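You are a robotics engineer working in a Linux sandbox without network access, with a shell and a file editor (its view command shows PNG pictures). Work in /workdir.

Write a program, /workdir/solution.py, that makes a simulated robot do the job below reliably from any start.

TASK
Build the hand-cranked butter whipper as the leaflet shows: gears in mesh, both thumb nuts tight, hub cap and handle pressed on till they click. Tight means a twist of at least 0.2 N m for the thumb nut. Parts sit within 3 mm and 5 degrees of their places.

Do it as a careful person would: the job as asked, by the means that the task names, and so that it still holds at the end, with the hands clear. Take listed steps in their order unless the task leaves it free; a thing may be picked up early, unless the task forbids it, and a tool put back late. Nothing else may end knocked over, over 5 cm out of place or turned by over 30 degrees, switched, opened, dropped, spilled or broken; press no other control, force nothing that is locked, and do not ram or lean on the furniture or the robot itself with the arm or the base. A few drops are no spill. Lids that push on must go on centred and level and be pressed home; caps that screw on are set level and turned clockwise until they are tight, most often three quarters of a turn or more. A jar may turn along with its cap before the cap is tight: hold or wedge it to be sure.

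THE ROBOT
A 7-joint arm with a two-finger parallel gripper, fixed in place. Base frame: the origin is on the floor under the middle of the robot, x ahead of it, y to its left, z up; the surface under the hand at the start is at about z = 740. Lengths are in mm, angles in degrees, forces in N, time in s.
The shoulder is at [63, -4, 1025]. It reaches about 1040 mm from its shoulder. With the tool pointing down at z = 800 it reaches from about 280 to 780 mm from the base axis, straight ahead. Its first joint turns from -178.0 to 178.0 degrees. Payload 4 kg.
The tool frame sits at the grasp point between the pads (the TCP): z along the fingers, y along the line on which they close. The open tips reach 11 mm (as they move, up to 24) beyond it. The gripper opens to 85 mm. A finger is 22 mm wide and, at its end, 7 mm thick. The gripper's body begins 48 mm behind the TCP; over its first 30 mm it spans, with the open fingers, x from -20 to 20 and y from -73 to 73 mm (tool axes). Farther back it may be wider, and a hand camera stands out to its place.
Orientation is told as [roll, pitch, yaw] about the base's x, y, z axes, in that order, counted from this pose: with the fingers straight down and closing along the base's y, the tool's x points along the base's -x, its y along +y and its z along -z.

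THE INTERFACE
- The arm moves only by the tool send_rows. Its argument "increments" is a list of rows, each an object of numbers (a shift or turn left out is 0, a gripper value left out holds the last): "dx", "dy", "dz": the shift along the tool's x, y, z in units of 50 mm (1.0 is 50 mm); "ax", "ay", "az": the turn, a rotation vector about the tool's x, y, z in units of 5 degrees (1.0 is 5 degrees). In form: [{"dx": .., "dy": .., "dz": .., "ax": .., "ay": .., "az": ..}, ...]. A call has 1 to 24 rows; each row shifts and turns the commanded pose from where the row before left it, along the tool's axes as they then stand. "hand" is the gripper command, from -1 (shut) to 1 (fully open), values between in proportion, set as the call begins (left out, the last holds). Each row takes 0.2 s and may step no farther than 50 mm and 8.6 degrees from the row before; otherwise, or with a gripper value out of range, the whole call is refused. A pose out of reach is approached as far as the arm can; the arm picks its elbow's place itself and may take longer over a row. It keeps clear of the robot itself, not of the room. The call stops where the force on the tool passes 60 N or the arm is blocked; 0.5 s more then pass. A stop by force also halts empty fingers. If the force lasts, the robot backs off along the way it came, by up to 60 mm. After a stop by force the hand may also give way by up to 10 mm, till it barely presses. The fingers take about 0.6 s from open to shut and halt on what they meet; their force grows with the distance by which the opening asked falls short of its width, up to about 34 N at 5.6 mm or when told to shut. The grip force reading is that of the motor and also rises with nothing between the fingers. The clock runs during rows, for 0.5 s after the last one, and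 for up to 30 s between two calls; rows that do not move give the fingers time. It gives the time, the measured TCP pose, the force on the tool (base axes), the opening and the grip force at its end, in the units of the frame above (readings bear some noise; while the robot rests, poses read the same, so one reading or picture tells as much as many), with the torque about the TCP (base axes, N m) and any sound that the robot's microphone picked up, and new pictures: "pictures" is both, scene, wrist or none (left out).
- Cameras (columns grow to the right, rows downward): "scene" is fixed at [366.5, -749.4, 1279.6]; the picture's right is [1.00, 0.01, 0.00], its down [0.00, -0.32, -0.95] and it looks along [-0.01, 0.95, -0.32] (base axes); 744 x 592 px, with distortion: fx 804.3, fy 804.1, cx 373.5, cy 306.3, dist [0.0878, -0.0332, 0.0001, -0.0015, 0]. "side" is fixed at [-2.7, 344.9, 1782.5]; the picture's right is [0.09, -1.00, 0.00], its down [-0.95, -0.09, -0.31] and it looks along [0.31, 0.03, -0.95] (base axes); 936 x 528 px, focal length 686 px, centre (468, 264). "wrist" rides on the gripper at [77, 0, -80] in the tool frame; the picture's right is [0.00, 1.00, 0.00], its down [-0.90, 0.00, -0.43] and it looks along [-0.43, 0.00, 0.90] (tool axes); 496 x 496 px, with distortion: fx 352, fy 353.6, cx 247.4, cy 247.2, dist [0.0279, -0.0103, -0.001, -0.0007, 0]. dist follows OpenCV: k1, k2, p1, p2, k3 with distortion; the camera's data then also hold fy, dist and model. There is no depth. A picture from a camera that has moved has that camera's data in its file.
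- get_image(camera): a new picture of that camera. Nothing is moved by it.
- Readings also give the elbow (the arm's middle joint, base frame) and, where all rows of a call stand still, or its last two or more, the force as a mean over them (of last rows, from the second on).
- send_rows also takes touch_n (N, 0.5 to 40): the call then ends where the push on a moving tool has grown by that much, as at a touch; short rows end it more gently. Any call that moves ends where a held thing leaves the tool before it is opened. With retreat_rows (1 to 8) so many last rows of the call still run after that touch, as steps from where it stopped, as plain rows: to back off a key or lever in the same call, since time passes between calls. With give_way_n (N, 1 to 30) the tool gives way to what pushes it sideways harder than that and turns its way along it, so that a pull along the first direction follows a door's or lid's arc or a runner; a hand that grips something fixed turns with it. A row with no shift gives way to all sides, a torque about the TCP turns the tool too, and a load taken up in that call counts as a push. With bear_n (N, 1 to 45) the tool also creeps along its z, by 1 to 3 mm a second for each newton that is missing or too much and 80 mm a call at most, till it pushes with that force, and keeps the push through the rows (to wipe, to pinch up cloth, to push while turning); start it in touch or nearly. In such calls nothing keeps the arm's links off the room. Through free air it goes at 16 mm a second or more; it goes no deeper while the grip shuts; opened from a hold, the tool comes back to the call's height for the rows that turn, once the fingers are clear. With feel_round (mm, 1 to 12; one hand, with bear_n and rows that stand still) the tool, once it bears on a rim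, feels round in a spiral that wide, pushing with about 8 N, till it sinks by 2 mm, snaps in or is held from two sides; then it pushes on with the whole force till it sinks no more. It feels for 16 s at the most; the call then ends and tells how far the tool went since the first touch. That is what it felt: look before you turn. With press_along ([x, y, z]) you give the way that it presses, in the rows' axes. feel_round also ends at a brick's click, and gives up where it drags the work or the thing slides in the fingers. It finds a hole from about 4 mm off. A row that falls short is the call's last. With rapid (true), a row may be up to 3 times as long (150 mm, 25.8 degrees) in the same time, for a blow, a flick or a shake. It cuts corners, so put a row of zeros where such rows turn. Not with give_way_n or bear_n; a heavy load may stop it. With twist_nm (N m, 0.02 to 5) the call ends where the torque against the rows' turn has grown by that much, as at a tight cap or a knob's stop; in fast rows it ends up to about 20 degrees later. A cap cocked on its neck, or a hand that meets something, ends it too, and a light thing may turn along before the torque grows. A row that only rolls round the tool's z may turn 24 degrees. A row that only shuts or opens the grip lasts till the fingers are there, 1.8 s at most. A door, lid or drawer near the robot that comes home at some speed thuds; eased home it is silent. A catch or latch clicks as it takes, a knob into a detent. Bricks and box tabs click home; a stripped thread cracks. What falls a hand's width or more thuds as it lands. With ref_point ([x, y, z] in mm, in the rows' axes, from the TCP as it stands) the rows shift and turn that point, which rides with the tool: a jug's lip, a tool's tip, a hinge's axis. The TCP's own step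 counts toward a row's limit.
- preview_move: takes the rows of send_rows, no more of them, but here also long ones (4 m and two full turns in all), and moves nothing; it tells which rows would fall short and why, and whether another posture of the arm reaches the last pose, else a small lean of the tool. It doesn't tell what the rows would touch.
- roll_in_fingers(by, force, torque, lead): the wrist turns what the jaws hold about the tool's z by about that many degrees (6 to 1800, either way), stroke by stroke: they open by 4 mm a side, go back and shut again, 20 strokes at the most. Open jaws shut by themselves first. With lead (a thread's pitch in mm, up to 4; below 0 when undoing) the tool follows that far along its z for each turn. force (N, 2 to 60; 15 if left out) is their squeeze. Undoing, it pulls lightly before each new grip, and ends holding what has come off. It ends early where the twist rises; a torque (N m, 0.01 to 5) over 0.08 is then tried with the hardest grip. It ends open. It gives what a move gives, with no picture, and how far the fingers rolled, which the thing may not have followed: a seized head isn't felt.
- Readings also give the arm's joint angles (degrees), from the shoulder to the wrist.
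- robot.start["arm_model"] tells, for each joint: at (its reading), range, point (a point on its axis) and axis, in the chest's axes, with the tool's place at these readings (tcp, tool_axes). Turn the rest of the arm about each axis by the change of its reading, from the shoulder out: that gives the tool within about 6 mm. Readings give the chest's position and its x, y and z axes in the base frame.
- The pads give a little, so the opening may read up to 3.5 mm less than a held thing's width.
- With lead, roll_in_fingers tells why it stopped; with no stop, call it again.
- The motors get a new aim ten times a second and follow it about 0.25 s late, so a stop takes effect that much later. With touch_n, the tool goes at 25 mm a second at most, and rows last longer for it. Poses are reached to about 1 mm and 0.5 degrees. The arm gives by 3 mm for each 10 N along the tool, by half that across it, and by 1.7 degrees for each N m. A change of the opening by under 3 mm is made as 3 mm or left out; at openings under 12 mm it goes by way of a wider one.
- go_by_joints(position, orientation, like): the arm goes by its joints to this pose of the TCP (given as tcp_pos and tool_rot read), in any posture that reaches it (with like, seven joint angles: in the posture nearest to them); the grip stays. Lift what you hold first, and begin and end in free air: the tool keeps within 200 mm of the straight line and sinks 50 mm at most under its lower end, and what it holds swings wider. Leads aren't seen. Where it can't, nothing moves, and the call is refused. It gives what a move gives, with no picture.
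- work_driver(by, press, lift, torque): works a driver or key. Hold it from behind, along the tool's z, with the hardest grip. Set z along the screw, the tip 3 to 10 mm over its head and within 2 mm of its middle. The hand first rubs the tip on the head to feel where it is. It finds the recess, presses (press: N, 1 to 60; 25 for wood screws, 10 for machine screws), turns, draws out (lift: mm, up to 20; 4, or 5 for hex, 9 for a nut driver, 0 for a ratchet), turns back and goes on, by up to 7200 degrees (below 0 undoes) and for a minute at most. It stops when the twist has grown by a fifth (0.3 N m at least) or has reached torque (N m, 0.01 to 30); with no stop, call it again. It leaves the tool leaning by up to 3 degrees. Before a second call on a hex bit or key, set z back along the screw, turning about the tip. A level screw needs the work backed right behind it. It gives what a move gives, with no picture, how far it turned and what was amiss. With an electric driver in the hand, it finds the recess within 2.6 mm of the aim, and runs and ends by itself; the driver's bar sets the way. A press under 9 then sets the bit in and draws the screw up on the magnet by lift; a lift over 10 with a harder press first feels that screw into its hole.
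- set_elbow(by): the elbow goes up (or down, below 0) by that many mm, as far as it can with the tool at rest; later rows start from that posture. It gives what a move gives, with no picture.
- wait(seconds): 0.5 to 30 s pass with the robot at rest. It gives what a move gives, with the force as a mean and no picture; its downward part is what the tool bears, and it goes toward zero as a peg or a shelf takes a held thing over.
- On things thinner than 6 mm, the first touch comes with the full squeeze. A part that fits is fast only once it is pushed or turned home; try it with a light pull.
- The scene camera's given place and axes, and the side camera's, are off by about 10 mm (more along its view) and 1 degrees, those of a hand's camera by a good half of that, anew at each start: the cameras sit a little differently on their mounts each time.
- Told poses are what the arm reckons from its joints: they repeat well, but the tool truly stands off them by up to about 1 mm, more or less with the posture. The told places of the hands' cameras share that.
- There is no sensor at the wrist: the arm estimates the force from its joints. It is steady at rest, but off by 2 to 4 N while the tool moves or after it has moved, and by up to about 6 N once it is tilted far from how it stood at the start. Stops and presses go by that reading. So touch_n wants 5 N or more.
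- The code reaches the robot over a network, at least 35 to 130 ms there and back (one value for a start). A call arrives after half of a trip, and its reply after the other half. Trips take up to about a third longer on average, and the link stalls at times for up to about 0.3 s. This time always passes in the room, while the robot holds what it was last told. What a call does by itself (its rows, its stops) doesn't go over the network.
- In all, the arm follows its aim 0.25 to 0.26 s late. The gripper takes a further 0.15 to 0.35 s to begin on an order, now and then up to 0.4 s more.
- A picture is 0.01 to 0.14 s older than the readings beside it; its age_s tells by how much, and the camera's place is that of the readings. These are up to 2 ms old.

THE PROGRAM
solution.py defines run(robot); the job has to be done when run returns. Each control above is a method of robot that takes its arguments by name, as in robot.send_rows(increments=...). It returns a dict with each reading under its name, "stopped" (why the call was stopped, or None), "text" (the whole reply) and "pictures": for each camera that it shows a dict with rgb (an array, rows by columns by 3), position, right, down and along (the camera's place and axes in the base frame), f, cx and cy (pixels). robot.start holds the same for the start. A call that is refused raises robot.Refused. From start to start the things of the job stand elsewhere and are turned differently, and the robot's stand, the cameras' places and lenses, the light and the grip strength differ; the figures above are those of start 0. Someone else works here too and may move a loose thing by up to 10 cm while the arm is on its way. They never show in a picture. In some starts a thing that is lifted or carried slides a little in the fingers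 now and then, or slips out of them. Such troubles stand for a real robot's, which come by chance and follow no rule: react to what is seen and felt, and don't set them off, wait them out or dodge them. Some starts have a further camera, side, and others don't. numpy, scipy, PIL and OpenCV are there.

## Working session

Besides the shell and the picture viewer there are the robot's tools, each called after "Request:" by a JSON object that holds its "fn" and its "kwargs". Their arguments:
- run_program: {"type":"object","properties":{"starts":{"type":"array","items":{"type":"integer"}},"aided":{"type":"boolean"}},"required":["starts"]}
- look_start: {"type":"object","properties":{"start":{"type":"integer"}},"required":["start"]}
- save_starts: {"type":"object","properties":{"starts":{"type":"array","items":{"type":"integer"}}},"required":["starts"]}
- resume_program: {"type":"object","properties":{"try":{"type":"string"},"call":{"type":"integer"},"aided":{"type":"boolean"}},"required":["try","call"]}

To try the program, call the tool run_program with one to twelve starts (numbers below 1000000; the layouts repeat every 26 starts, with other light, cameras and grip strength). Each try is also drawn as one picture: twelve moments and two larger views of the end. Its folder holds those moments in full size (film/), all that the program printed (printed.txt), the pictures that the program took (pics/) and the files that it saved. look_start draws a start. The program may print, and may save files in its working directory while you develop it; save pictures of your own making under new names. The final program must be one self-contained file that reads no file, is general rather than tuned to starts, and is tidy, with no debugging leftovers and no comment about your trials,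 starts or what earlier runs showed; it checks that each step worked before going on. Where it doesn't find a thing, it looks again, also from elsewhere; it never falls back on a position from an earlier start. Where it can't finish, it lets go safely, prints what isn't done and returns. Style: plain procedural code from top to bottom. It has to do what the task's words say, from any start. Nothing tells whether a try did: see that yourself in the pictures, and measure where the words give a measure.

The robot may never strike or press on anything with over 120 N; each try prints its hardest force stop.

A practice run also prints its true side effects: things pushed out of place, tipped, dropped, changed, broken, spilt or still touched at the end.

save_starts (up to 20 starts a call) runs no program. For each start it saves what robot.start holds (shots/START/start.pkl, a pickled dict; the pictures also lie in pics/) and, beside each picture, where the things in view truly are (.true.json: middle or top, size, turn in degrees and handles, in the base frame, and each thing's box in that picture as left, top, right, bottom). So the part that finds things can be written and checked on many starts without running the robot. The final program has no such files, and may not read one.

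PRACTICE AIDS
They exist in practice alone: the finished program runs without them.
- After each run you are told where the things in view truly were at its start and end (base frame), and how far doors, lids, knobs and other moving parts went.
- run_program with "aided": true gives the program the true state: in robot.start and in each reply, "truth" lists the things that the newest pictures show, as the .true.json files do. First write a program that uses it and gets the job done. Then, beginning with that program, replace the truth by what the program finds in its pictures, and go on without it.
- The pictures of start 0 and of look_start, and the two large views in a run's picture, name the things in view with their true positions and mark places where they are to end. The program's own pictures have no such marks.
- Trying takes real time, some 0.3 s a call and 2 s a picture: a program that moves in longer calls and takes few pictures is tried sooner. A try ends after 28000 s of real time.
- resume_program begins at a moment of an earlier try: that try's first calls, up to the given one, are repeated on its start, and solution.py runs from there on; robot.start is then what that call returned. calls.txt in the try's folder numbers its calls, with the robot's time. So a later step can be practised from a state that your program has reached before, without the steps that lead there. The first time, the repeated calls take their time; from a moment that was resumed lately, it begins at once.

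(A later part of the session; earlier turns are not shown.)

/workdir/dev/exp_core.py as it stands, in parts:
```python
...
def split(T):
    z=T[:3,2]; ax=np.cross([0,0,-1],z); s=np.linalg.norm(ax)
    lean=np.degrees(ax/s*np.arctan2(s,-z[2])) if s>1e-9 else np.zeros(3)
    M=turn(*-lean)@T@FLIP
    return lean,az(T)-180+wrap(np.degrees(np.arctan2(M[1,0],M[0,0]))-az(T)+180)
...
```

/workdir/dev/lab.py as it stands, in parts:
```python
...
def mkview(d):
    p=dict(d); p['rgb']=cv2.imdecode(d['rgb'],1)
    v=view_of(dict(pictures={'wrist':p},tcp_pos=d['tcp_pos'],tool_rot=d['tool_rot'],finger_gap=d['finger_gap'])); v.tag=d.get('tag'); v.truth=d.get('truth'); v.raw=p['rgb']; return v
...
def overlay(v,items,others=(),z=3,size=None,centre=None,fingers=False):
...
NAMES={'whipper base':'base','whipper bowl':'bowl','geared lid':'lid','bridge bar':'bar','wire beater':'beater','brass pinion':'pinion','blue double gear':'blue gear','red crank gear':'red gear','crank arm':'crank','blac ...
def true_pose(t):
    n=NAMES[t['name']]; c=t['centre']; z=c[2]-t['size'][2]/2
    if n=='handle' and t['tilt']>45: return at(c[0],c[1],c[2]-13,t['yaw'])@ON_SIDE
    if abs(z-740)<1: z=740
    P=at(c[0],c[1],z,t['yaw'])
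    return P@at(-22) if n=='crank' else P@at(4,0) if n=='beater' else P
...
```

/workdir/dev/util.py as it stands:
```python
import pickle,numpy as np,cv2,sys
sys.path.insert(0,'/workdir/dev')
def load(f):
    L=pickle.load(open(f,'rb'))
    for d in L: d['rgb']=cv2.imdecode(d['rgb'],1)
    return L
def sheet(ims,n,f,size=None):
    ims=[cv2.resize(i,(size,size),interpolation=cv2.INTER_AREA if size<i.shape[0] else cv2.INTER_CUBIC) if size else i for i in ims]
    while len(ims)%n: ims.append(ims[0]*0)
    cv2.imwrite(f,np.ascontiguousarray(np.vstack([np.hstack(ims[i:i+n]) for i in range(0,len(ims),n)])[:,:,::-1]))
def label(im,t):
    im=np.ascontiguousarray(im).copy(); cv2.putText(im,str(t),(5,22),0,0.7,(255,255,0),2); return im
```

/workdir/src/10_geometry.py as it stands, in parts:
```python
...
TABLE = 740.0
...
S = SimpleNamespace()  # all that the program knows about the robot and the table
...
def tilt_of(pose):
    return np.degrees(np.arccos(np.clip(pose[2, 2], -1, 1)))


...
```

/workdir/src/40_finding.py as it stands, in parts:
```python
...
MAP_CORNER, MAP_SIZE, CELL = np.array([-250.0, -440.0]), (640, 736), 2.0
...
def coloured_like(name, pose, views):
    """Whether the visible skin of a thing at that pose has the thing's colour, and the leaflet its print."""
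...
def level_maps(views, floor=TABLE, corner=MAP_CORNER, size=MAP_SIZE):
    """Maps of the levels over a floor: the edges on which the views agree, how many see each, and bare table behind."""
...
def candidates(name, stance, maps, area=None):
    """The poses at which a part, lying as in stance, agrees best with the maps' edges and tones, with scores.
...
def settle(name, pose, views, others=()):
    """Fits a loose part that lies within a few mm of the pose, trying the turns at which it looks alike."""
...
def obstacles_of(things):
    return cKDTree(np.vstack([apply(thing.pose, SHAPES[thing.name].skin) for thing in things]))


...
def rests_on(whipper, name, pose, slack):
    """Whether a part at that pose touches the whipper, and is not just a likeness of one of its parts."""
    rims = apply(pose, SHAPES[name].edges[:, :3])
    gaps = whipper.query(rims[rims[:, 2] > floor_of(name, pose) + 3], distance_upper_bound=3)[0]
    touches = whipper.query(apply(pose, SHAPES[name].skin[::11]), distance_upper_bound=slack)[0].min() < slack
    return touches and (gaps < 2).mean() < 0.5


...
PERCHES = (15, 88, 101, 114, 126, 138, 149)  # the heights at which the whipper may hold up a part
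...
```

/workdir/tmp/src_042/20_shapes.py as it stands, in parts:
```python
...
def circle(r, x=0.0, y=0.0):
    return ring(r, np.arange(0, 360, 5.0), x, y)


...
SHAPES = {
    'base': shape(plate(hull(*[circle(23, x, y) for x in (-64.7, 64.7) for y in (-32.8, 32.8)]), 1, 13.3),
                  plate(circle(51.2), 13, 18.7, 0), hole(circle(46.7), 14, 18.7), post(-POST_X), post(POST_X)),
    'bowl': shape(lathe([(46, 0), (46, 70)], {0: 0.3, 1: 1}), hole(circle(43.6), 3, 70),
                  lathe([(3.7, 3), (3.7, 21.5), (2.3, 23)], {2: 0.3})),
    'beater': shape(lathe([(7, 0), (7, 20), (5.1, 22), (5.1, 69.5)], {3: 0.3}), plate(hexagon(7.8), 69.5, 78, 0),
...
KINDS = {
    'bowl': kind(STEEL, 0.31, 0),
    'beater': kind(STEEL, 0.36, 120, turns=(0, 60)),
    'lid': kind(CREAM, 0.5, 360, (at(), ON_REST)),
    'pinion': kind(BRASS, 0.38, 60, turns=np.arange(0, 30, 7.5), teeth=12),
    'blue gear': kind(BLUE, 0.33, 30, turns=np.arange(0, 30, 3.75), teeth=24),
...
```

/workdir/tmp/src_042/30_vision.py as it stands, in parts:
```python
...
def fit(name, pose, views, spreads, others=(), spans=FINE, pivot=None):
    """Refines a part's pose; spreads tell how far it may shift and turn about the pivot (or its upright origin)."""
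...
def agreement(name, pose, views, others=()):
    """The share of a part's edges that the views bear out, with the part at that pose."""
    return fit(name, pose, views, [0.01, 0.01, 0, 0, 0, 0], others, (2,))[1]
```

```bash
cd /workdir; for r in 312 315 318; do echo == $r; sed -n '/DROP/,$p' runs/043_start$r/log.txt | cut -c1-200 | head -40; done
```

```text
== 312
85 DROP red gear 20/20 from [ 22.8  -0.3 137.8] tilt 0.1 shot 47 truth [(array([ 21.,  -1., 130.]), 0)]
85 TROUBLE red gear it slipped out of the fingers
88   whipper 47 0.75 [ 0.2 -0.   0. ] -0.1
96    perch 101.0 0.26 [ 19.1  -2.4 102.3] 1.67 True
96    perch 88.0 0.24 [25.3 -3.  88.9] 3.12 True
96    perch 15.0 0.18 [ 20.9 -11.2  14.4] 0.42 True
96    perch 114.0 0.22 [ 15.6   4.2 113.9] 1.08 True
96    perch 101.63 0.22 [ 17.   -3.4 100.2] 14.32 True
96    perch 101.63 0.21 [ 20.6  -4.3 103. ] 19.63 True
96    perch 101.63 0.26 [ 22.4   0.7 101.7] 23.96 True
96    perch 101.63 0.22 [ 16.6   0.4 102.6] 20.71 True
96    perch 88.63 0.25 [20.5 -5.7 93.8] 20.7 True
96    perch 88.63 0.26 [27.1 -4.9 90.2] 19.19 True
96    perch 88.63 0.23 [26.7 -0.8 92.6] 19.71 True
96    perch 88.63 0.19 [20.7 -1.1 90.6] 18.41 True
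96    perch 15.0 0.12 [ 28.7 -11.8  50.9] 121.95 True
96    perch 88.0 0.1 [ 16.2   4.5 117.2] 121.23 True
96    perch 101.0 0.05 [ 24.4   7.9 132. ] 121.51 True
96    perch 114.0 0.05 [ 23.5   5.  144.4] 120.48 True
== 315
27 DROP bowl 17/26 from [ 74.9   8.7 149.4] tilt 0.1 shot 22 truth [(array([-2., -9., 60.]), 90)]
27 TROUBLE bowl it slipped out of the fingers
28   whipper 22 0.6 [ 0.2 -0.2  0. ] 0.23
36    perch 15.0 0.14 [  0.1 -11.3  17.2] 1.97 True
36    perch 15.0 0.09 [ -2.8 -49.7  18.5] 2.23 True
36    perch 15.0 0.09 [ 16.6 -46.9  17.9] 2.67 True
36    perch 15.0 0.09 [-2.4  9.  12.5] 1.01 True
36    perch 16.62 0.13 [  1.1 -18.1  16.8] 20.0 True
36    perch 16.62 0.1 [ 6.5 -6.8 16.2] 20.0 True
36    perch 16.62 0.13 [-4.4 -0.6 17.5] 20.0 True
36    perch 16.62 0.11 [-11.4 -12.3  16.1] 20.0 True
36    perch 16.62 0.08 [ -0.1 -57.8  17.3] 20.0 True
36    perch 16.62 0.07 [  4.5 -45.3  16.8] 20.0 True
36    perch 16.62 0.05 [ -5.5 -38.6  17. ] 20.0 True
36    perch 16.62 0.08 [-12.6 -50.9  17. ] 20.0 True
== 318
73 DROP blue gear 13/16 from [ 29.1  32.  146.9] tilt 0.3 shot 42 truth [(array([-28.,  30., 102.]), 0)]
73 TROUBLE blue gear it slipped out of the fingers
76   whipper 42 0.72 [-0.3 -0.6  0. ] 0.0
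84    perch 88.0 0.24 [-33.7  27.6  89.6] 1.13 True
84    perch 15.0 0.13 [-56.6  35.2  15.1] 1.81 True
84    perch 15.0 0.15 [-39.4  39.8  15.4] 2.16 True
84    perch 114.0 0.19 [-24.8  29.7 113.1] 4.29 False
84    perch 88.51 0.21 [-35.4  29.   85.7] 15.43 True
84    perch 88.51 0.3 [-35.4  25.9  91.1] 21.82 True
84    perch 88.51 0.23 [-29.9  26.7  90.7] 18.91 True
84    perch 88.51 0.25 [-30.6  29.3  88.6] 19.45 True
84    perch 15.51 0.13 [-58.5  36.6  15.6] 20.0 True
84    perch 15.51 0.13 [-57.9  31.7  15.5] 20.0 True
84    perch 15.51 0.13 [-54.3  33.2  15.5] 20.0 True
84    perch 15.51 0.13 [-55.9  37.2  15.4] 20.0 True
84    perch 88.0 0.12 [-32.   38.  114.9] 88.04 True
84    perch 15.0 0.2 [-39.8  35.1  42.4] 93.94 True
84    perch 15.0 0.07 [-51.2  33.5  44.7] 89.73 False
84    perch 15.0 0.09 [-52.9  18.4  41.3] 94.82 True
84    perch 15.0 0.04 [-53.4  33.3  39.9] 133.89 True
84    perch 88.0 0.12 [-35.9  33.  115.8] 134.33 True
84    perch 15.0 0.07 [-35.5  37.   38.8] 134.56 True
84    perch 101.0 0.1 [-23.   37.9 126.9] 133.3 True
84    perch 88.0 0.18 [-30.9  26.4 107.6] 175.87 True
84    perch 15.0 0.02 [-61.8  31.2  36.5] 179.96 True
84    perch 15.0 0.04 [-37.6  39.7  36.6] 179.05 True
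84    perch 101.0 0.09 [-30.5  32.5 122.5] 177.93 False
```

```bash
cd /workdir && for r in 316 317; do echo == $r; sed -n '/DROP/,$p' runs/043_start$r/log.txt | grep -v "perch" | cut -c1-200 | head -48; done
```

```text
== 316
64 DROP pinion 25/26 from [  0.3  -0.6 149.5] tilt 0.13 shot 37 truth [(array([ -1.,  -5., 102.]), 30)]
64 TROUBLE pinion it slipped out of the fingers
67   whipper 37 0.73 [0.5 0.4 0. ] 0.18
75 found again pinion [304.6 662.1 832.9] tilt 88.48 from [334.8 607.4 867.9]
75   free spot [472. 270.] 77.58
75   turn over pinion 330.9 88.48 -> 1.52 leans 30.03 60.0
75 pinion plan 330.9 [292.5 655.7 893.5] lean 30.03 rolls 106.16 -90.08
75 TROUBLE pinion the fingers have no room round it
76   whipper 46 0.69 [-0.   0.1  0. ] -0.08
112 found again pinion [105.  809.2 753.1] tilt 100.97 from [304.6 662.1 832.9]
112   free spot [472. 270.] 77.58
112   turn over pinion 75.55 100.97 -> 11.04 leans 45.38 45.0
112 pinion plan 75.55 [ 96.5 797.7 815. ] lean 45.38 rolls -40.47 31.16
114   confirm pinion 83 0.93 [-0.4  0.8 -2.9] -8.96
117   around 84 left 7.8 0.29 [-0.7 -0.4 -0. ] [0.5 1.1 8. ]
117 TROUBLE pinion the fingers did not get round it
120   whipper 85 0.7 [-0.3  0.   0. ] 0.08
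120   free spot [472. 270.] 77.58
120   turn over pinion 72.2 93.25 -> 3.25 leans 55.0 35.0
120 pinion plan 72.2 [ 92.2 797.6 810.3] lean 55.0 rolls -35.83 -20.67
122   confirm pinion 86 0.88 [ 0.8  0.2 -1.8] -1.02
125   around 87 left 7.82 0.52 [ 0.   0.5 -0. ] [-0.8  1.2  7.8]
125 TROUBLE pinion the fingers did not get round it
128   whipper 88 0.71 [ 0.2 -0.   0. ] -0.01
128   free spot [472. 270.] 77.58
128   turn over pinion 77.73 100.96 -> 10.96 leans 55.0 35.0
128 pinion plan 77.73 [ 92.9 798.  810.3] lean 55.0 rolls -36.19 -20.75
130   confirm pinion 89 0.92 [ 0.6 -0.2 -2.3] -11.44
133   around 90 left 7.97 0.46 [ 0.4  0.4 -0. ] [0.1 1.  8.1]
133 TROUBLE pinion the fingers did not get round it
136   whipper 91 0.72 [-0.4 -0.2  0. ] 0.01
136   free spot [472. 270.] 77.58
136   turn over pinion 75.38 100.58 -> 10.66 leans 45.39 45.0
136 pinion plan 75.38 [ 98.1 797.8 815. ] lean 45.39 rolls -40.17 31.39
138   confirm pinion 92 0.97 [-0.8 -0.7  0.6] 6.46
141   around 93 left 7.93 0.29 [ 0.5 -0.3 -0. ] [0.3 1.2 7.8]
141 TROUBLE pinion the fingers did not get round it
144   whipper 94 0.71 [0.3 0.1 0. ] -0.01
144   free spot [472. 270.] 77.58
144   turn over pinion 71.85 92.24 -> 2.24 leans 55.0 35.0
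144 pinion plan 71.85 [ 92.7 797.1 810.3] lean 55.0 rolls -36.21 -20.72
146   confirm pinion 95 0.92 [ 0.9  1.1 -2.1] -56.63
149   around 96 left 1.29 0.56 [ 0.4  0.3 -0. ] [-0.2  1.5  1.1]
150 TROUBLE pinion the fingers did not close on it
153   whipper 97 0.7 [-0.   0.1  0. ] 0.03
153   free spot [472. 270.] 77.58
153   turn over pinion 81.38 100.94 -> 11.05 leans 45.59 45.0
153 pinion plan 81.38 [ 93.2 803.5 815.7] lean 45.59 rolls 100.19 80.15
== 317
64 DROP pinion 28/29 from [ -0.4   0.7 144.8] tilt 0.18 shot 37 truth [(array([-0., -0., 95.]), 0)]
64 TROUBLE pinion it slipped out of the fingers
67   whipper 37 0.63 [ 0.2 -0.2  0. ] 0.05
103 found again pinion [113.1 833.  751.2] tilt 96.44 from [368.9 585.2 867.9]
103   free spot [146. 598.] 91.54
103   turn over pinion 73.2 96.44 -> 6.65 leans 56.24 35.0
103 pinion plan 73.2 [103.2 817.6 816.4] lean 56.24 rolls -48.6 57.03
105   confirm pinion 74 0.81 [ 0.9  0.9 -2.3] 5.1
108   around 75 left 7.73 0.47 [-0.1 -0.  -0. ] [-0.7  0.4  7.8]
108 TROUBLE pinion the fingers did not get round it
111   whipper 76 0.6 [0.1 0.5 0. ] -0.02
111   free spot [146. 598.] 91.54
111   turn over pinion 75.58 99.62 -> 9.94 leans 46.75 45.0
111 pinion plan 75.58 [107.5 819.8 818.2] lean 46.75 rolls -46.61 49.97
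113   confirm pinion 77 0.96 [-1.4  0.2 -1.8] -15.33
116   around 78 left 8.86 0.22 [-0.2  0.1 -0. ] [0.2 0.8 8.9]
116 TROUBLE pinion the fingers did not get round it
119   whipper 79 0.59 [ 0.2 -0.2  0. ] -0.04
119   free spot [146. 598.] 91.54
119   turn over pinion 72.72 91.39 -> 1.39 leans 55.0 35.0
119 pinion plan 72.72 [ 98.8 823.1 810.2] lean 55.0 rolls -35.76 57.07
121   confirm pinion 80 0.88 [ 1.7  1.2 -2.6] 2.21
124   around 81 left 9.16 0.36 [-0.6 -0.5 -0. ] [-0.9  0.5  9.2]
124 TROUBLE pinion the fingers did not get round it
127   whipper 82 0.61 [-0.1  0.   0. ] -0.01
127   free spot [146. 598.] 91.54
127   turn over pinion 78.75 100.61 -> 10.61 leans 55.0 35.0
127 pinion plan 78.75 [100.5 824.4 810.2] lean 55.0 rolls -35.62 57.07
129   confirm pinion 83 0.87 [-0.1  0.5 -2.4] -2.24
132   around 84 left 8.24 0.47 [-1.5 -1.1 -0. ] [-0.2  0.6  8.7]
132 TROUBLE pinion the fingers did not get round it
135   whipper 85 0.57 [-0.1  0.1  0. ] -0.01
135   free spot [146. 598.] 91.54
135   turn over pinion 77.83 99.58 -> 10.29 leans 48.82 45.0
135 pinion plan 77.83 [112.4 816.6 820.1] lean 48.82 rolls -50.47 49.85
137   confirm pinion 86 0.97 [-2.4 -0.8  0.9] -0.6
137 pinion plan 81.84 [ 97.9 824.1 810.4] lean 55.01 rolls -35.26 56.89
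139   confirm pinion 87 0.87 [ 2.1  0.7 -2.3] -6.08
142   around 88 left 8.26 0.57 [-0.   0.1 -0. ] [-0.3  0.3  8.4]
142 TROUBLE pinion the fingers did not get round it
145   whipper 89 0.58 [ 0.  -0.1  0. ] 0.04
145   free spot [146. 598.] 91.54
145   turn over pinion 75.9 100.02 -> 10.32 leans 46.64 45.0
145 pinion plan 75.9 [108.5 820.3 817.8] lean 46.64 rolls -46.34 49.88
147   confirm pinion 90 0.95 [-1.3 -1.8  1.2] -1.42
147 pinion plan 80.71 [ 96.4 826.  813.9] lean 55.47 rolls -26.19 56.71
149   confirm pinion 91 0.92 [ 2.1  1.6 -2.1] -124.05
152   around 92 left 8.81 0.44 [-0.9 -0.9 -0. ] [-1.   1.1  9. ]
```

```bash
cd /workdir && cat > tmp/w7.py <<'E'
exec(open('/workdir/dev/lab.py').read())
INV={v:k for k,v in NAMES.items()}
def getv(L,k):
    v=mkview(L[k]); v.tool=L[k]['tool']; return v
ims=[]
for r,name,ks in [('043_start312','red gear',range(51,56)),('043_start318','blue gear',range(46,51)),('043_start317','pinion',range(41,46)),('043_start316','pinion',range(41,46))]:
    L=pickle.load(open(f'runs/{r}/shots.pkl','rb'))
    vars(S).update(pickle.load(open(sorted(glob.glob(f'runs/{r}/state_*.pkl'),key=lambda f:int(f.split('_')[-1][:-4]))[0],'rb'))[1])
    S.things=[SimpleNamespace(name=a,pose=p,built=b,lost=False) for a,p,b in L[ks[-1]]['things']]; S.base=S.things[0]
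    views=[getv(L,k) for k in ks]
    parts = [thing for thing in S.things if thing.built]
    whipper, others = obstacles_of(parts), [(SHAPES[part.name], part.pose) for part in parts]
    t=[t for v in views for t in v.truth if t['name']==INV[name]][0]; P=true_pose(t); B=inv(S.base.pose)
    print(r,name,(B@P)[:3,3],t['yaw'],t.get('tilt'))
    p,s=settle(name,P,views,others); print('  from truth',(B@p)[:3,3],s,agreement(name,p,views),rests_on(whipper,name,p,4),coloured_like(name,p,views),[round(agreement(name,p,[v],others),2) for v in views])
    stance=KINDS[name].stances[0]
    stack=[level_maps(views, TABLE + z, S.base.pose[:2, 3] - 80 * CELL, (160, 160)) for z in PERCHES]
    guesses = sorted([guess for maps in stack for guess in candidates(name, stance, maps)], key=lambda g: -g[1])
    for g,sc in guesses[:6]:
        q,s2=fit(name+' blur',g,views,[4,4,3,3,3,4],others,np.geomspace(10,2.5,4))
        print('  guess',(B@g)[:3,3],round(sc,2),rests_on(whipper, name, g, 9), coloured_like(name, g, views),'blur',(B@q)[:3,3],round(tilt_of(q)),round(s2,2))
    ims.append(np.hstack([overlay(v,[(name,p)],others,z=2,size=400) for v in views]))
cv2.imwrite('tmp/a.jpg',np.vstack(ims)[:,:,::-1])
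E
python tmp/w7.py
```

```text
043_start312 red gear [ 21.02  -0.94 103.  ] -132.0 0
  from truth [ 22.68   0.06 102.64] 0.7219060420977483 0.7177683763191479 True True [np.float64(0.7), np.float64(0.76), np.float64(0.77), np.float64(0.7), np.float64(0.67)]
  guess [ 18.17  -3.13 101.  ] 0.74 True True blur [ 20.62  -0.53 100.03] 2 0.28
  guess [23.8  -3.66 88.  ] 0.71 True True blur [24.94 -2.04 93.91] 5 0.25
  guess [ 27.37 -11.1   15.  ] 0.7 True True blur [19.33 -9.26 15.24] 1 0.6
  guess [ 14.61   4.31 114.  ] 0.69 True True blur [ 17.05   3.35 111.77] 2 0.21
  guess [ 18.44  -0.31 126.  ] 0.68 True True blur [ 19.72   0.96 119.07] 3 0.21
  guess [34.32  2.45 15.  ] 0.66 True True blur [28.3   3.77 15.19] 1 0.44
043_start318 blue gear [-28.13  30.41  90.5 ] -58.0 0
  from truth [-28.28  30.74  89.75] 0.759341848252414 0.7579019759057558 True True [np.float64(0.82), np.float64(0.75), np.float64(0.76), np.float64(0.73), np.float64(0.74)]
  guess [-33.71  28.35  88.  ] 0.68 True True blur [-30.11  29.39  87.23] 3 0.26
  guess [-56.66  35.91  15.  ] 0.68 True True blur [-57.93  34.45  16.46] 1 0.17
  guess [-42.76  42.14  15.  ] 0.65 True True blur [-41.19  39.99  14.07] 2 0.16
  guess [-26.7   30.05 114.  ] 0.65 True True blur [-26.38  29.29 108.28] 1 0.2
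  guess [-36.76  33.89 101.  ] 0.64 False True blur [-37.67  34.26 101.51] 1 0.16
  guess [-22.75  37.29  88.  ] 0.63 True True blur [-23.1   35.03  87.31] 4 0.2
043_start317 pinion [-0.72 -0.31 90.  ] -76.0 0
  from truth [-0.36 -0.65 89.72] 0.6453670256775571 0.6422022172038578 True True [np.float64(0.55), np.float64(0.63), np.float64(0.74), np.float64(0.67), np.float64(0.64)]
  guess [  42.56 -190.61   15.  ] 0.89 False True blur [  43.5  -189.81   16.59] 0 0.26
  guess [162.63 -59.21  88.  ] 0.8 False False blur [162.37 -57.76  88.86] 1 0.14
  guess [151.08 -54.07 101.  ] 0.78 False False blur [152.83 -52.76 100.25] 0 0.18
  guess [122.31 -44.04 126.  ] 0.73 False True blur [123.09 -42.51 125.75] 2 0.19
  guess [135.35 -50.53 114.  ] 0.73 False False blur [134.48 -49.65 114.24] 1 0.2
  guess [-32.17 148.61  15.  ] 0.72 False True blur [-32.33 149.25  16.81] 1 0.17
043_start316 pinion [-0.44 -5.76 97.  ] 145.0 30
  from truth [ 0.53 -7.21 94.14] 0.37153481273625394 0.3683531616145815 True True [np.float64(0.34), np.float64(0.33), np.float64(0.41), np.float64(0.36), np.float64(0.41)]
  guess [157.22  75.48  15.  ] 0.96 False True blur [157.92  76.26  13.43] 3 0.32
  guess [109.72  28.15  88.  ] 0.71 False False blur [109.53  31.14  86.72] 4 0.08
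  guess [100.6  19.4 101. ] 0.68 False False blur [100.17  21.49  99.38] 2 0.09
  guess [ 121.21 -108.96  126.  ] 0.66 False True blur [ 121.02 -108.76  125.82] 0 0.04
  guess [ 90.35  42.87 149.  ] 0.64 False False blur [ 90.27  43.27 149.74] 4 0.15
  guess [147.16  64.96  15.  ] 0.64 False True blur [149.14  69.73  13.32] 1 0.23
```

View /workdir/tmp/a.jpg

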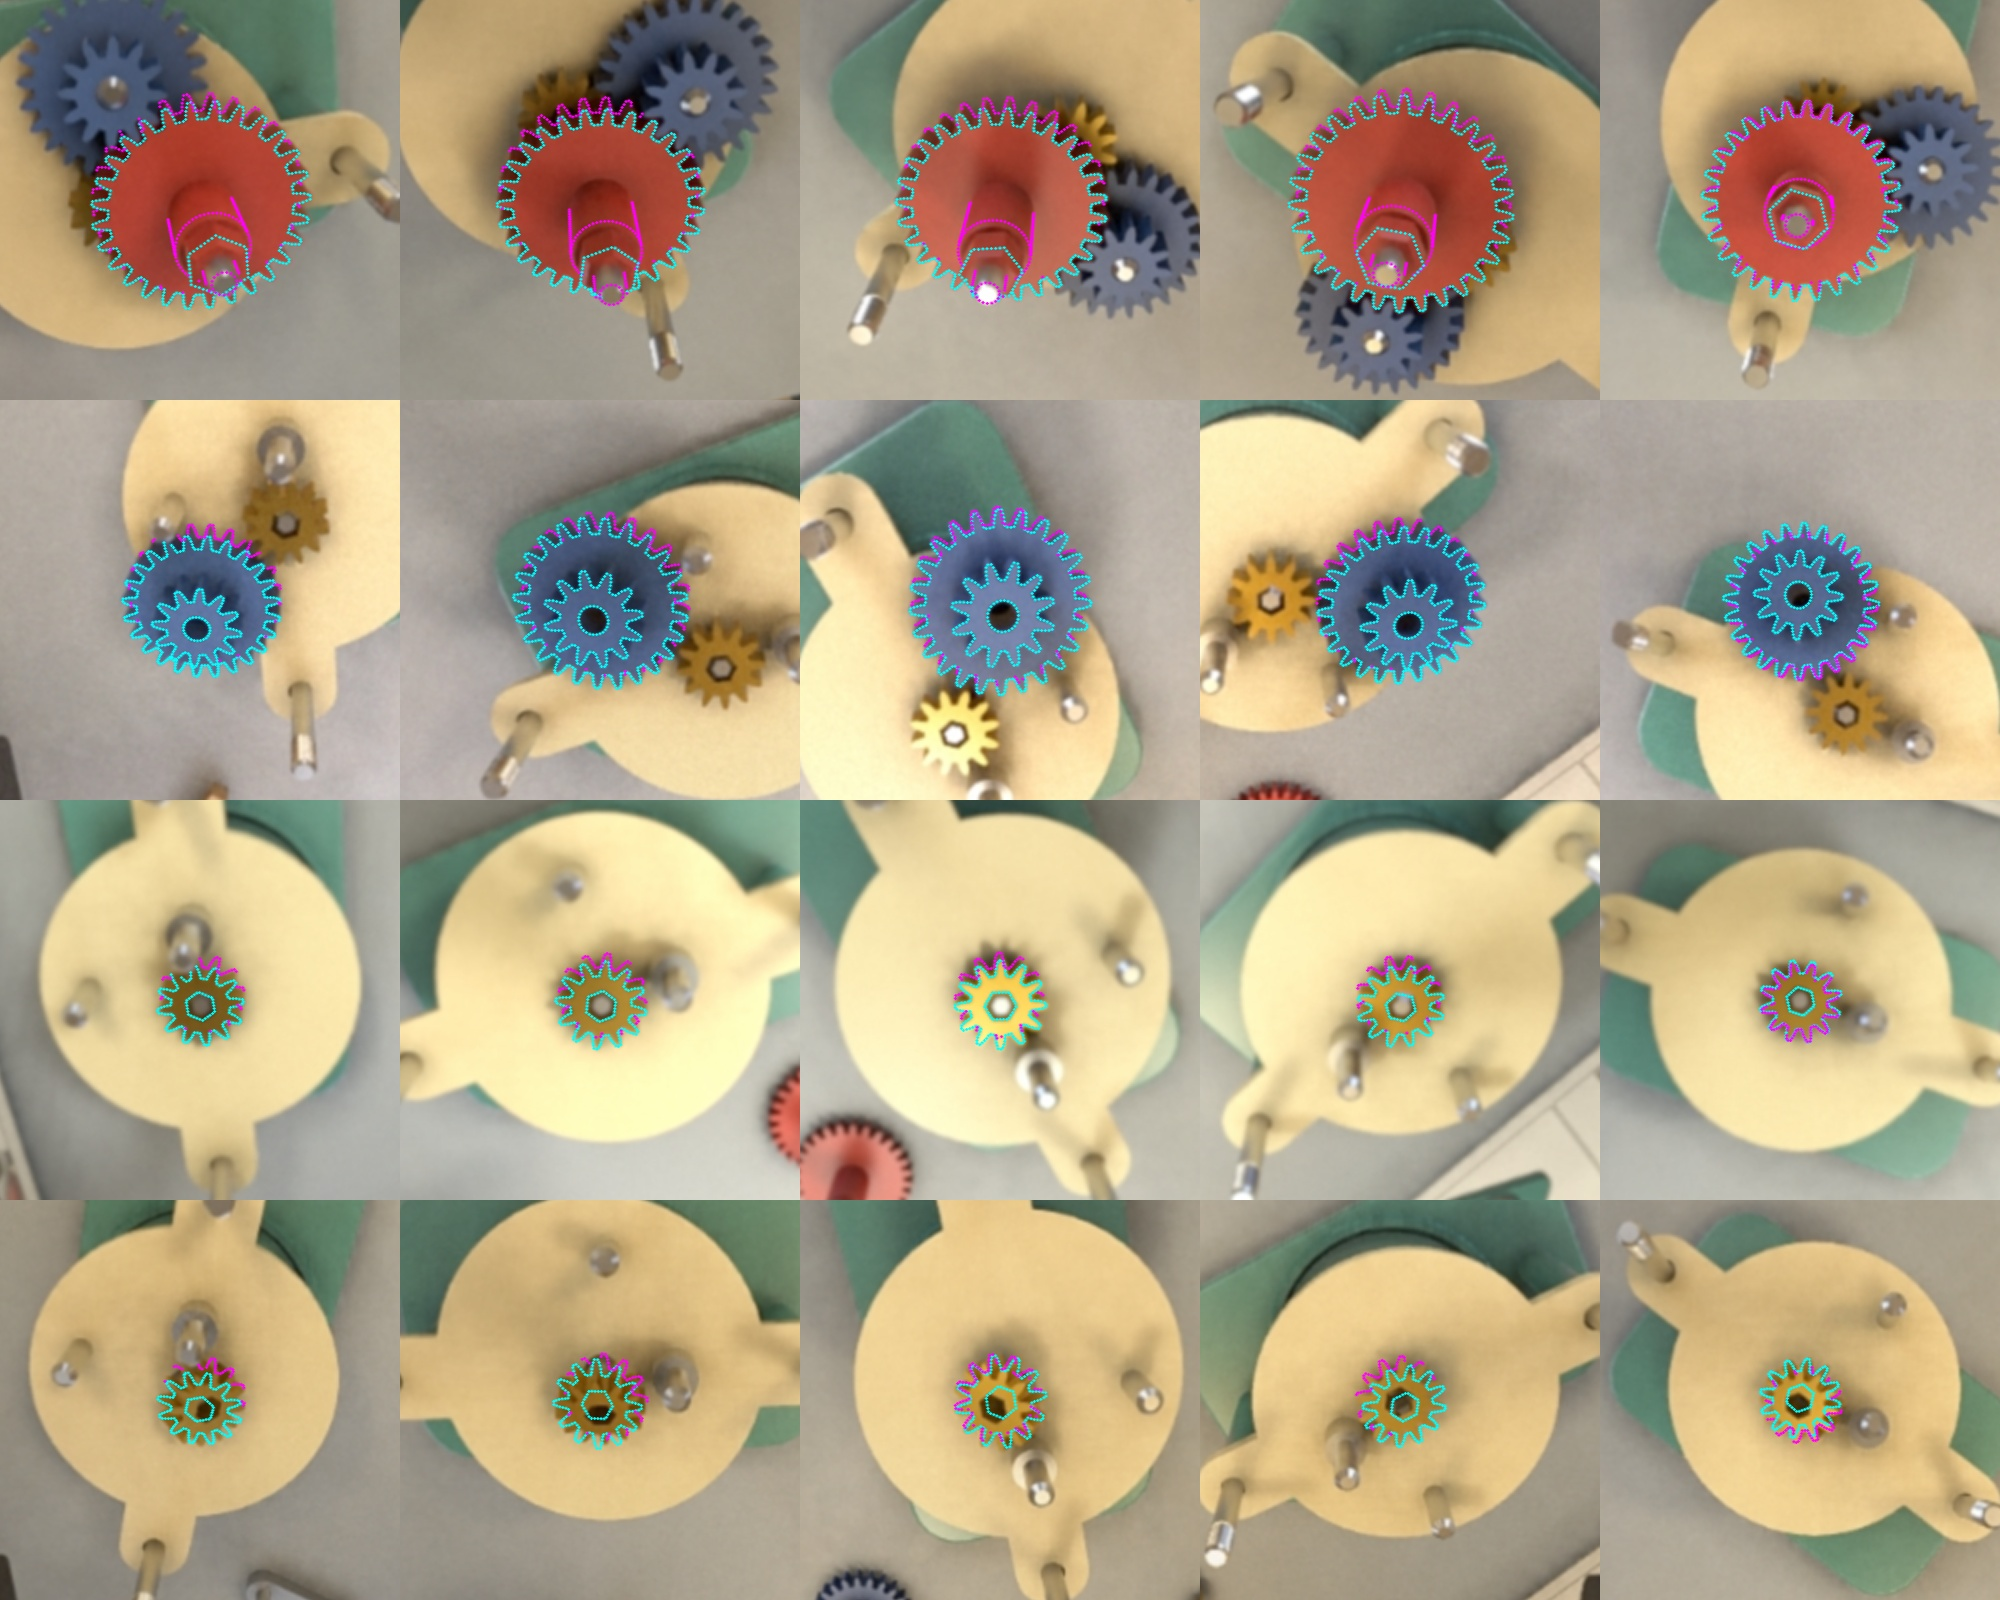

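```bash
cd /workdir && cat > tmp/w7.py <<'E'
exec(open('/workdir/dev/lab.py').read())
INV={v:k for k,v in NAMES.items()}
def getv(L,k):
    v=mkview(L[k]); v.tool=L[k]['tool']; return v
def from_afar(view):
    return SimpleNamespace(**{**vars(view), 'rgb': cv2.pyrDown(view.rgb), 'lens': np.diag([.5,.5,1]) @ view.lens})
for r,name,ks in [('043_start312','red gear',range(51,56)),('043_start318','blue gear',range(46,51)),('043_start317','pinion',range(41,46)),('043_start316','pinion',range(41,46))]:
    L=pickle.load(open(f'runs/{r}/shots.pkl','rb'))
    vars(S).update(pickle.load(open(sorted(glob.glob(f'runs/{r}/state_*.pkl'),key=lambda f:int(f.split('_')[-1][:-4]))[0],'rb'))[1])
    S.things=[SimpleNamespace(name=a,pose=p,built=b,lost=False) for a,p,b in L[ks[-1]]['things']]; S.base=S.things[0]
    views=[getv(L,k) for k in ks]; far=[from_afar(v) for v in views]
    parts = [thing for thing in S.things if thing.built]
    whipper, others = obstacles_of(parts), [(SHAPES[part.name], part.pose) for part in parts]
    t=[t for v in views for t in v.truth if t['name']==INV[name]][0]; P=true_pose(t); B=inv(S.base.pose)
    print(r,name,(B@P)[:3,3],t['yaw'],t.get('tilt'))
    stance=KINDS[name].stances[0]
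    stack=[level_maps(far, TABLE + z, S.base.pose[:2, 3] - 80 * CELL, (160, 160)) for z in PERCHES]
    area=cv2.circle(np.zeros((160,160),np.uint8),(80,80),50,1,-1)
    guesses = sorted([guess for maps in stack for guess in candidates(name, stance, maps,area)], key=lambda g: -g[1])
    n=0
    for g,sc in guesses:
        if not(rests_on(whipper, name, g, 9) and coloured_like(name, g, views)): continue
        q,s2=settle(name,g,far,others); p,s=settle(name,q,views,others)
        print('  guess',(B@g)[:3,3],round(sc,2),'far',(B@q)[:3,3],round(tilt_of(q)),round(s2,2),'near',(B@p)[:3,3],round(tilt_of(p)),round(s,2)); n+=1
        if n==6: break
E
python tmp/w7.py
```

```text
043_start312 red gear [ 21.02  -0.94 103.  ] -132.0 0
  guess [ 18.17  -3.13 101.  ] 0.85 far [ 22.72   0.1  102.66] 1 0.78 near [ 22.68   0.07 102.64] 0 0.72
  guess [19.45 -4.67 88.  ] 0.81 far [22.63 -1.86 96.97] 3 0.51 near [ 22.67   0.07 102.66] 0 0.72
  guess [ 16.63  -4.4  114.  ] 0.78 far [ 19.49  -0.38 108.67] 2 0.51 near [ 22.67   0.08 102.67] 0 0.72
  guess [ 27.37 -11.1   15.  ] 0.73 far [20.09 -8.63 14.94] 1 0.41 near [18.8  -7.37 15.13] 1 0.48
  guess [ 18.44  -0.31 126.  ] 0.72 far [ 20.28   1.78 114.23] 5 0.45 near [ 20.08   2.82 112.35] 5 0.28
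  guess [ 41.45 -12.42  15.  ] 0.69 far [ 39.69 -10.26  16.36] 1 0.25 near [ 38.96 -11.15  17.3 ] 2 0.17
043_start318 blue gear [-28.13  30.41  90.5 ] -58.0 0
  guess [-29.64  32.76  88.  ] 0.84 far [-28.26  30.71  89.73] 0 0.79 near [-28.28  30.74  89.75] 0 0.76
  guess [-23.87  30.17 101.  ] 0.74 far [-24.12  29.38  97.61] 0 0.48 near [-23.91  29.28  97.57] 1 0.34
  guess [-58.13  37.26  15.  ] 0.71 far [-57.31  34.95  14.11] 7 0.23 near [-58.2   35.1   14.73] 10 0.13
  guess [-26.7   30.05 114.  ] 0.7 far [-25.61  28.73 105.02] 2 0.43 near [-25.79  28.94 104.18] 1 0.28
  guess [-41.29  40.78  15.  ] 0.68 far [-39.05  38.73  15.94] 3 0.26 near [-38.68  38.47  15.66] 2 0.16
  guess [-17.99  24.74  88.  ] 0.61 far [-15.47  26.    88.9 ] 4 0.4 near [-15.29  24.64  89.17] 2 0.25
043_start317 pinion [-0.72 -0.31 90.  ] -76.0 0
  guess [-67.94  -0.23  88.  ] 0.73 far [-70.74   0.56  84.55] 4 0.21 near [-67.94  -0.04  85.29] 8 0.1
  guess [67.94  0.23 88.  ] 0.64 far [70.8  -0.28 83.75] 2 0.25 near [68.67 -0.84 80.53] 4 0.12
  guess [-59.46   0.15 101.  ] 0.6 far [-60.65  -0.48 105.83] 2 0.19 near [-61.63  -0.42 104.6 ] 2 0.09
  guess [ 57.99   1.19 101.  ] 0.53 far [59.43  1.04 98.62] 2 0.2 near [60.09  0.23 98.98] 3 0.11
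  guess [ 1.04 39.69 88.  ] 0.5 far [-1.12 42.13 81.65] 2 0.21 near [-1.37 41.41 81.63] 4 0.1
  guess [-1.35 -1.48 88.  ] 0.48 far [-0.49 -0.5  89.84] 1 0.71 near [-0.38 -0.65 89.72] 0 0.64
043_start316 pinion [-0.44 -5.76 97.  ] 145.0 30
  guess [-63.53  -0.48  88.  ] 0.69 far [-71.07  -0.79  83.4 ] 3 0.23 near [-67.19   0.09  83.4 ] 6 0.1
  guess [68.    0.39 88.  ] 0.67 far [69.23 -0.35 86.41] 3 0.28 near [66.86 -0.09 81.13] 7 0.17
  guess [-57.29  -1.5  101.  ] 0.58 far [-59.34  -1.4  103.53] 2 0.22 near [-60.07  -1.65 103.49] 1 0.13
  guess [ 58.13  -1.2  101.  ] 0.53 far [ 57.75  -1.35 100.6 ] 0 0.23 near [ 58.9   -1.31 100.51] 1 0.13
  guess [-50.11  -0.76 114.  ] 0.49 far [-54.49  -0.55 106.19] 2 0.19 near [-54.54  -1.2  103.62] 3 0.11
  guess [ 2.6  39.31 88.  ] 0.45 far [ 3.52 42.73 81.03] 7 0.23 near [ 2.82 41.12 78.14] 11 0.16
```

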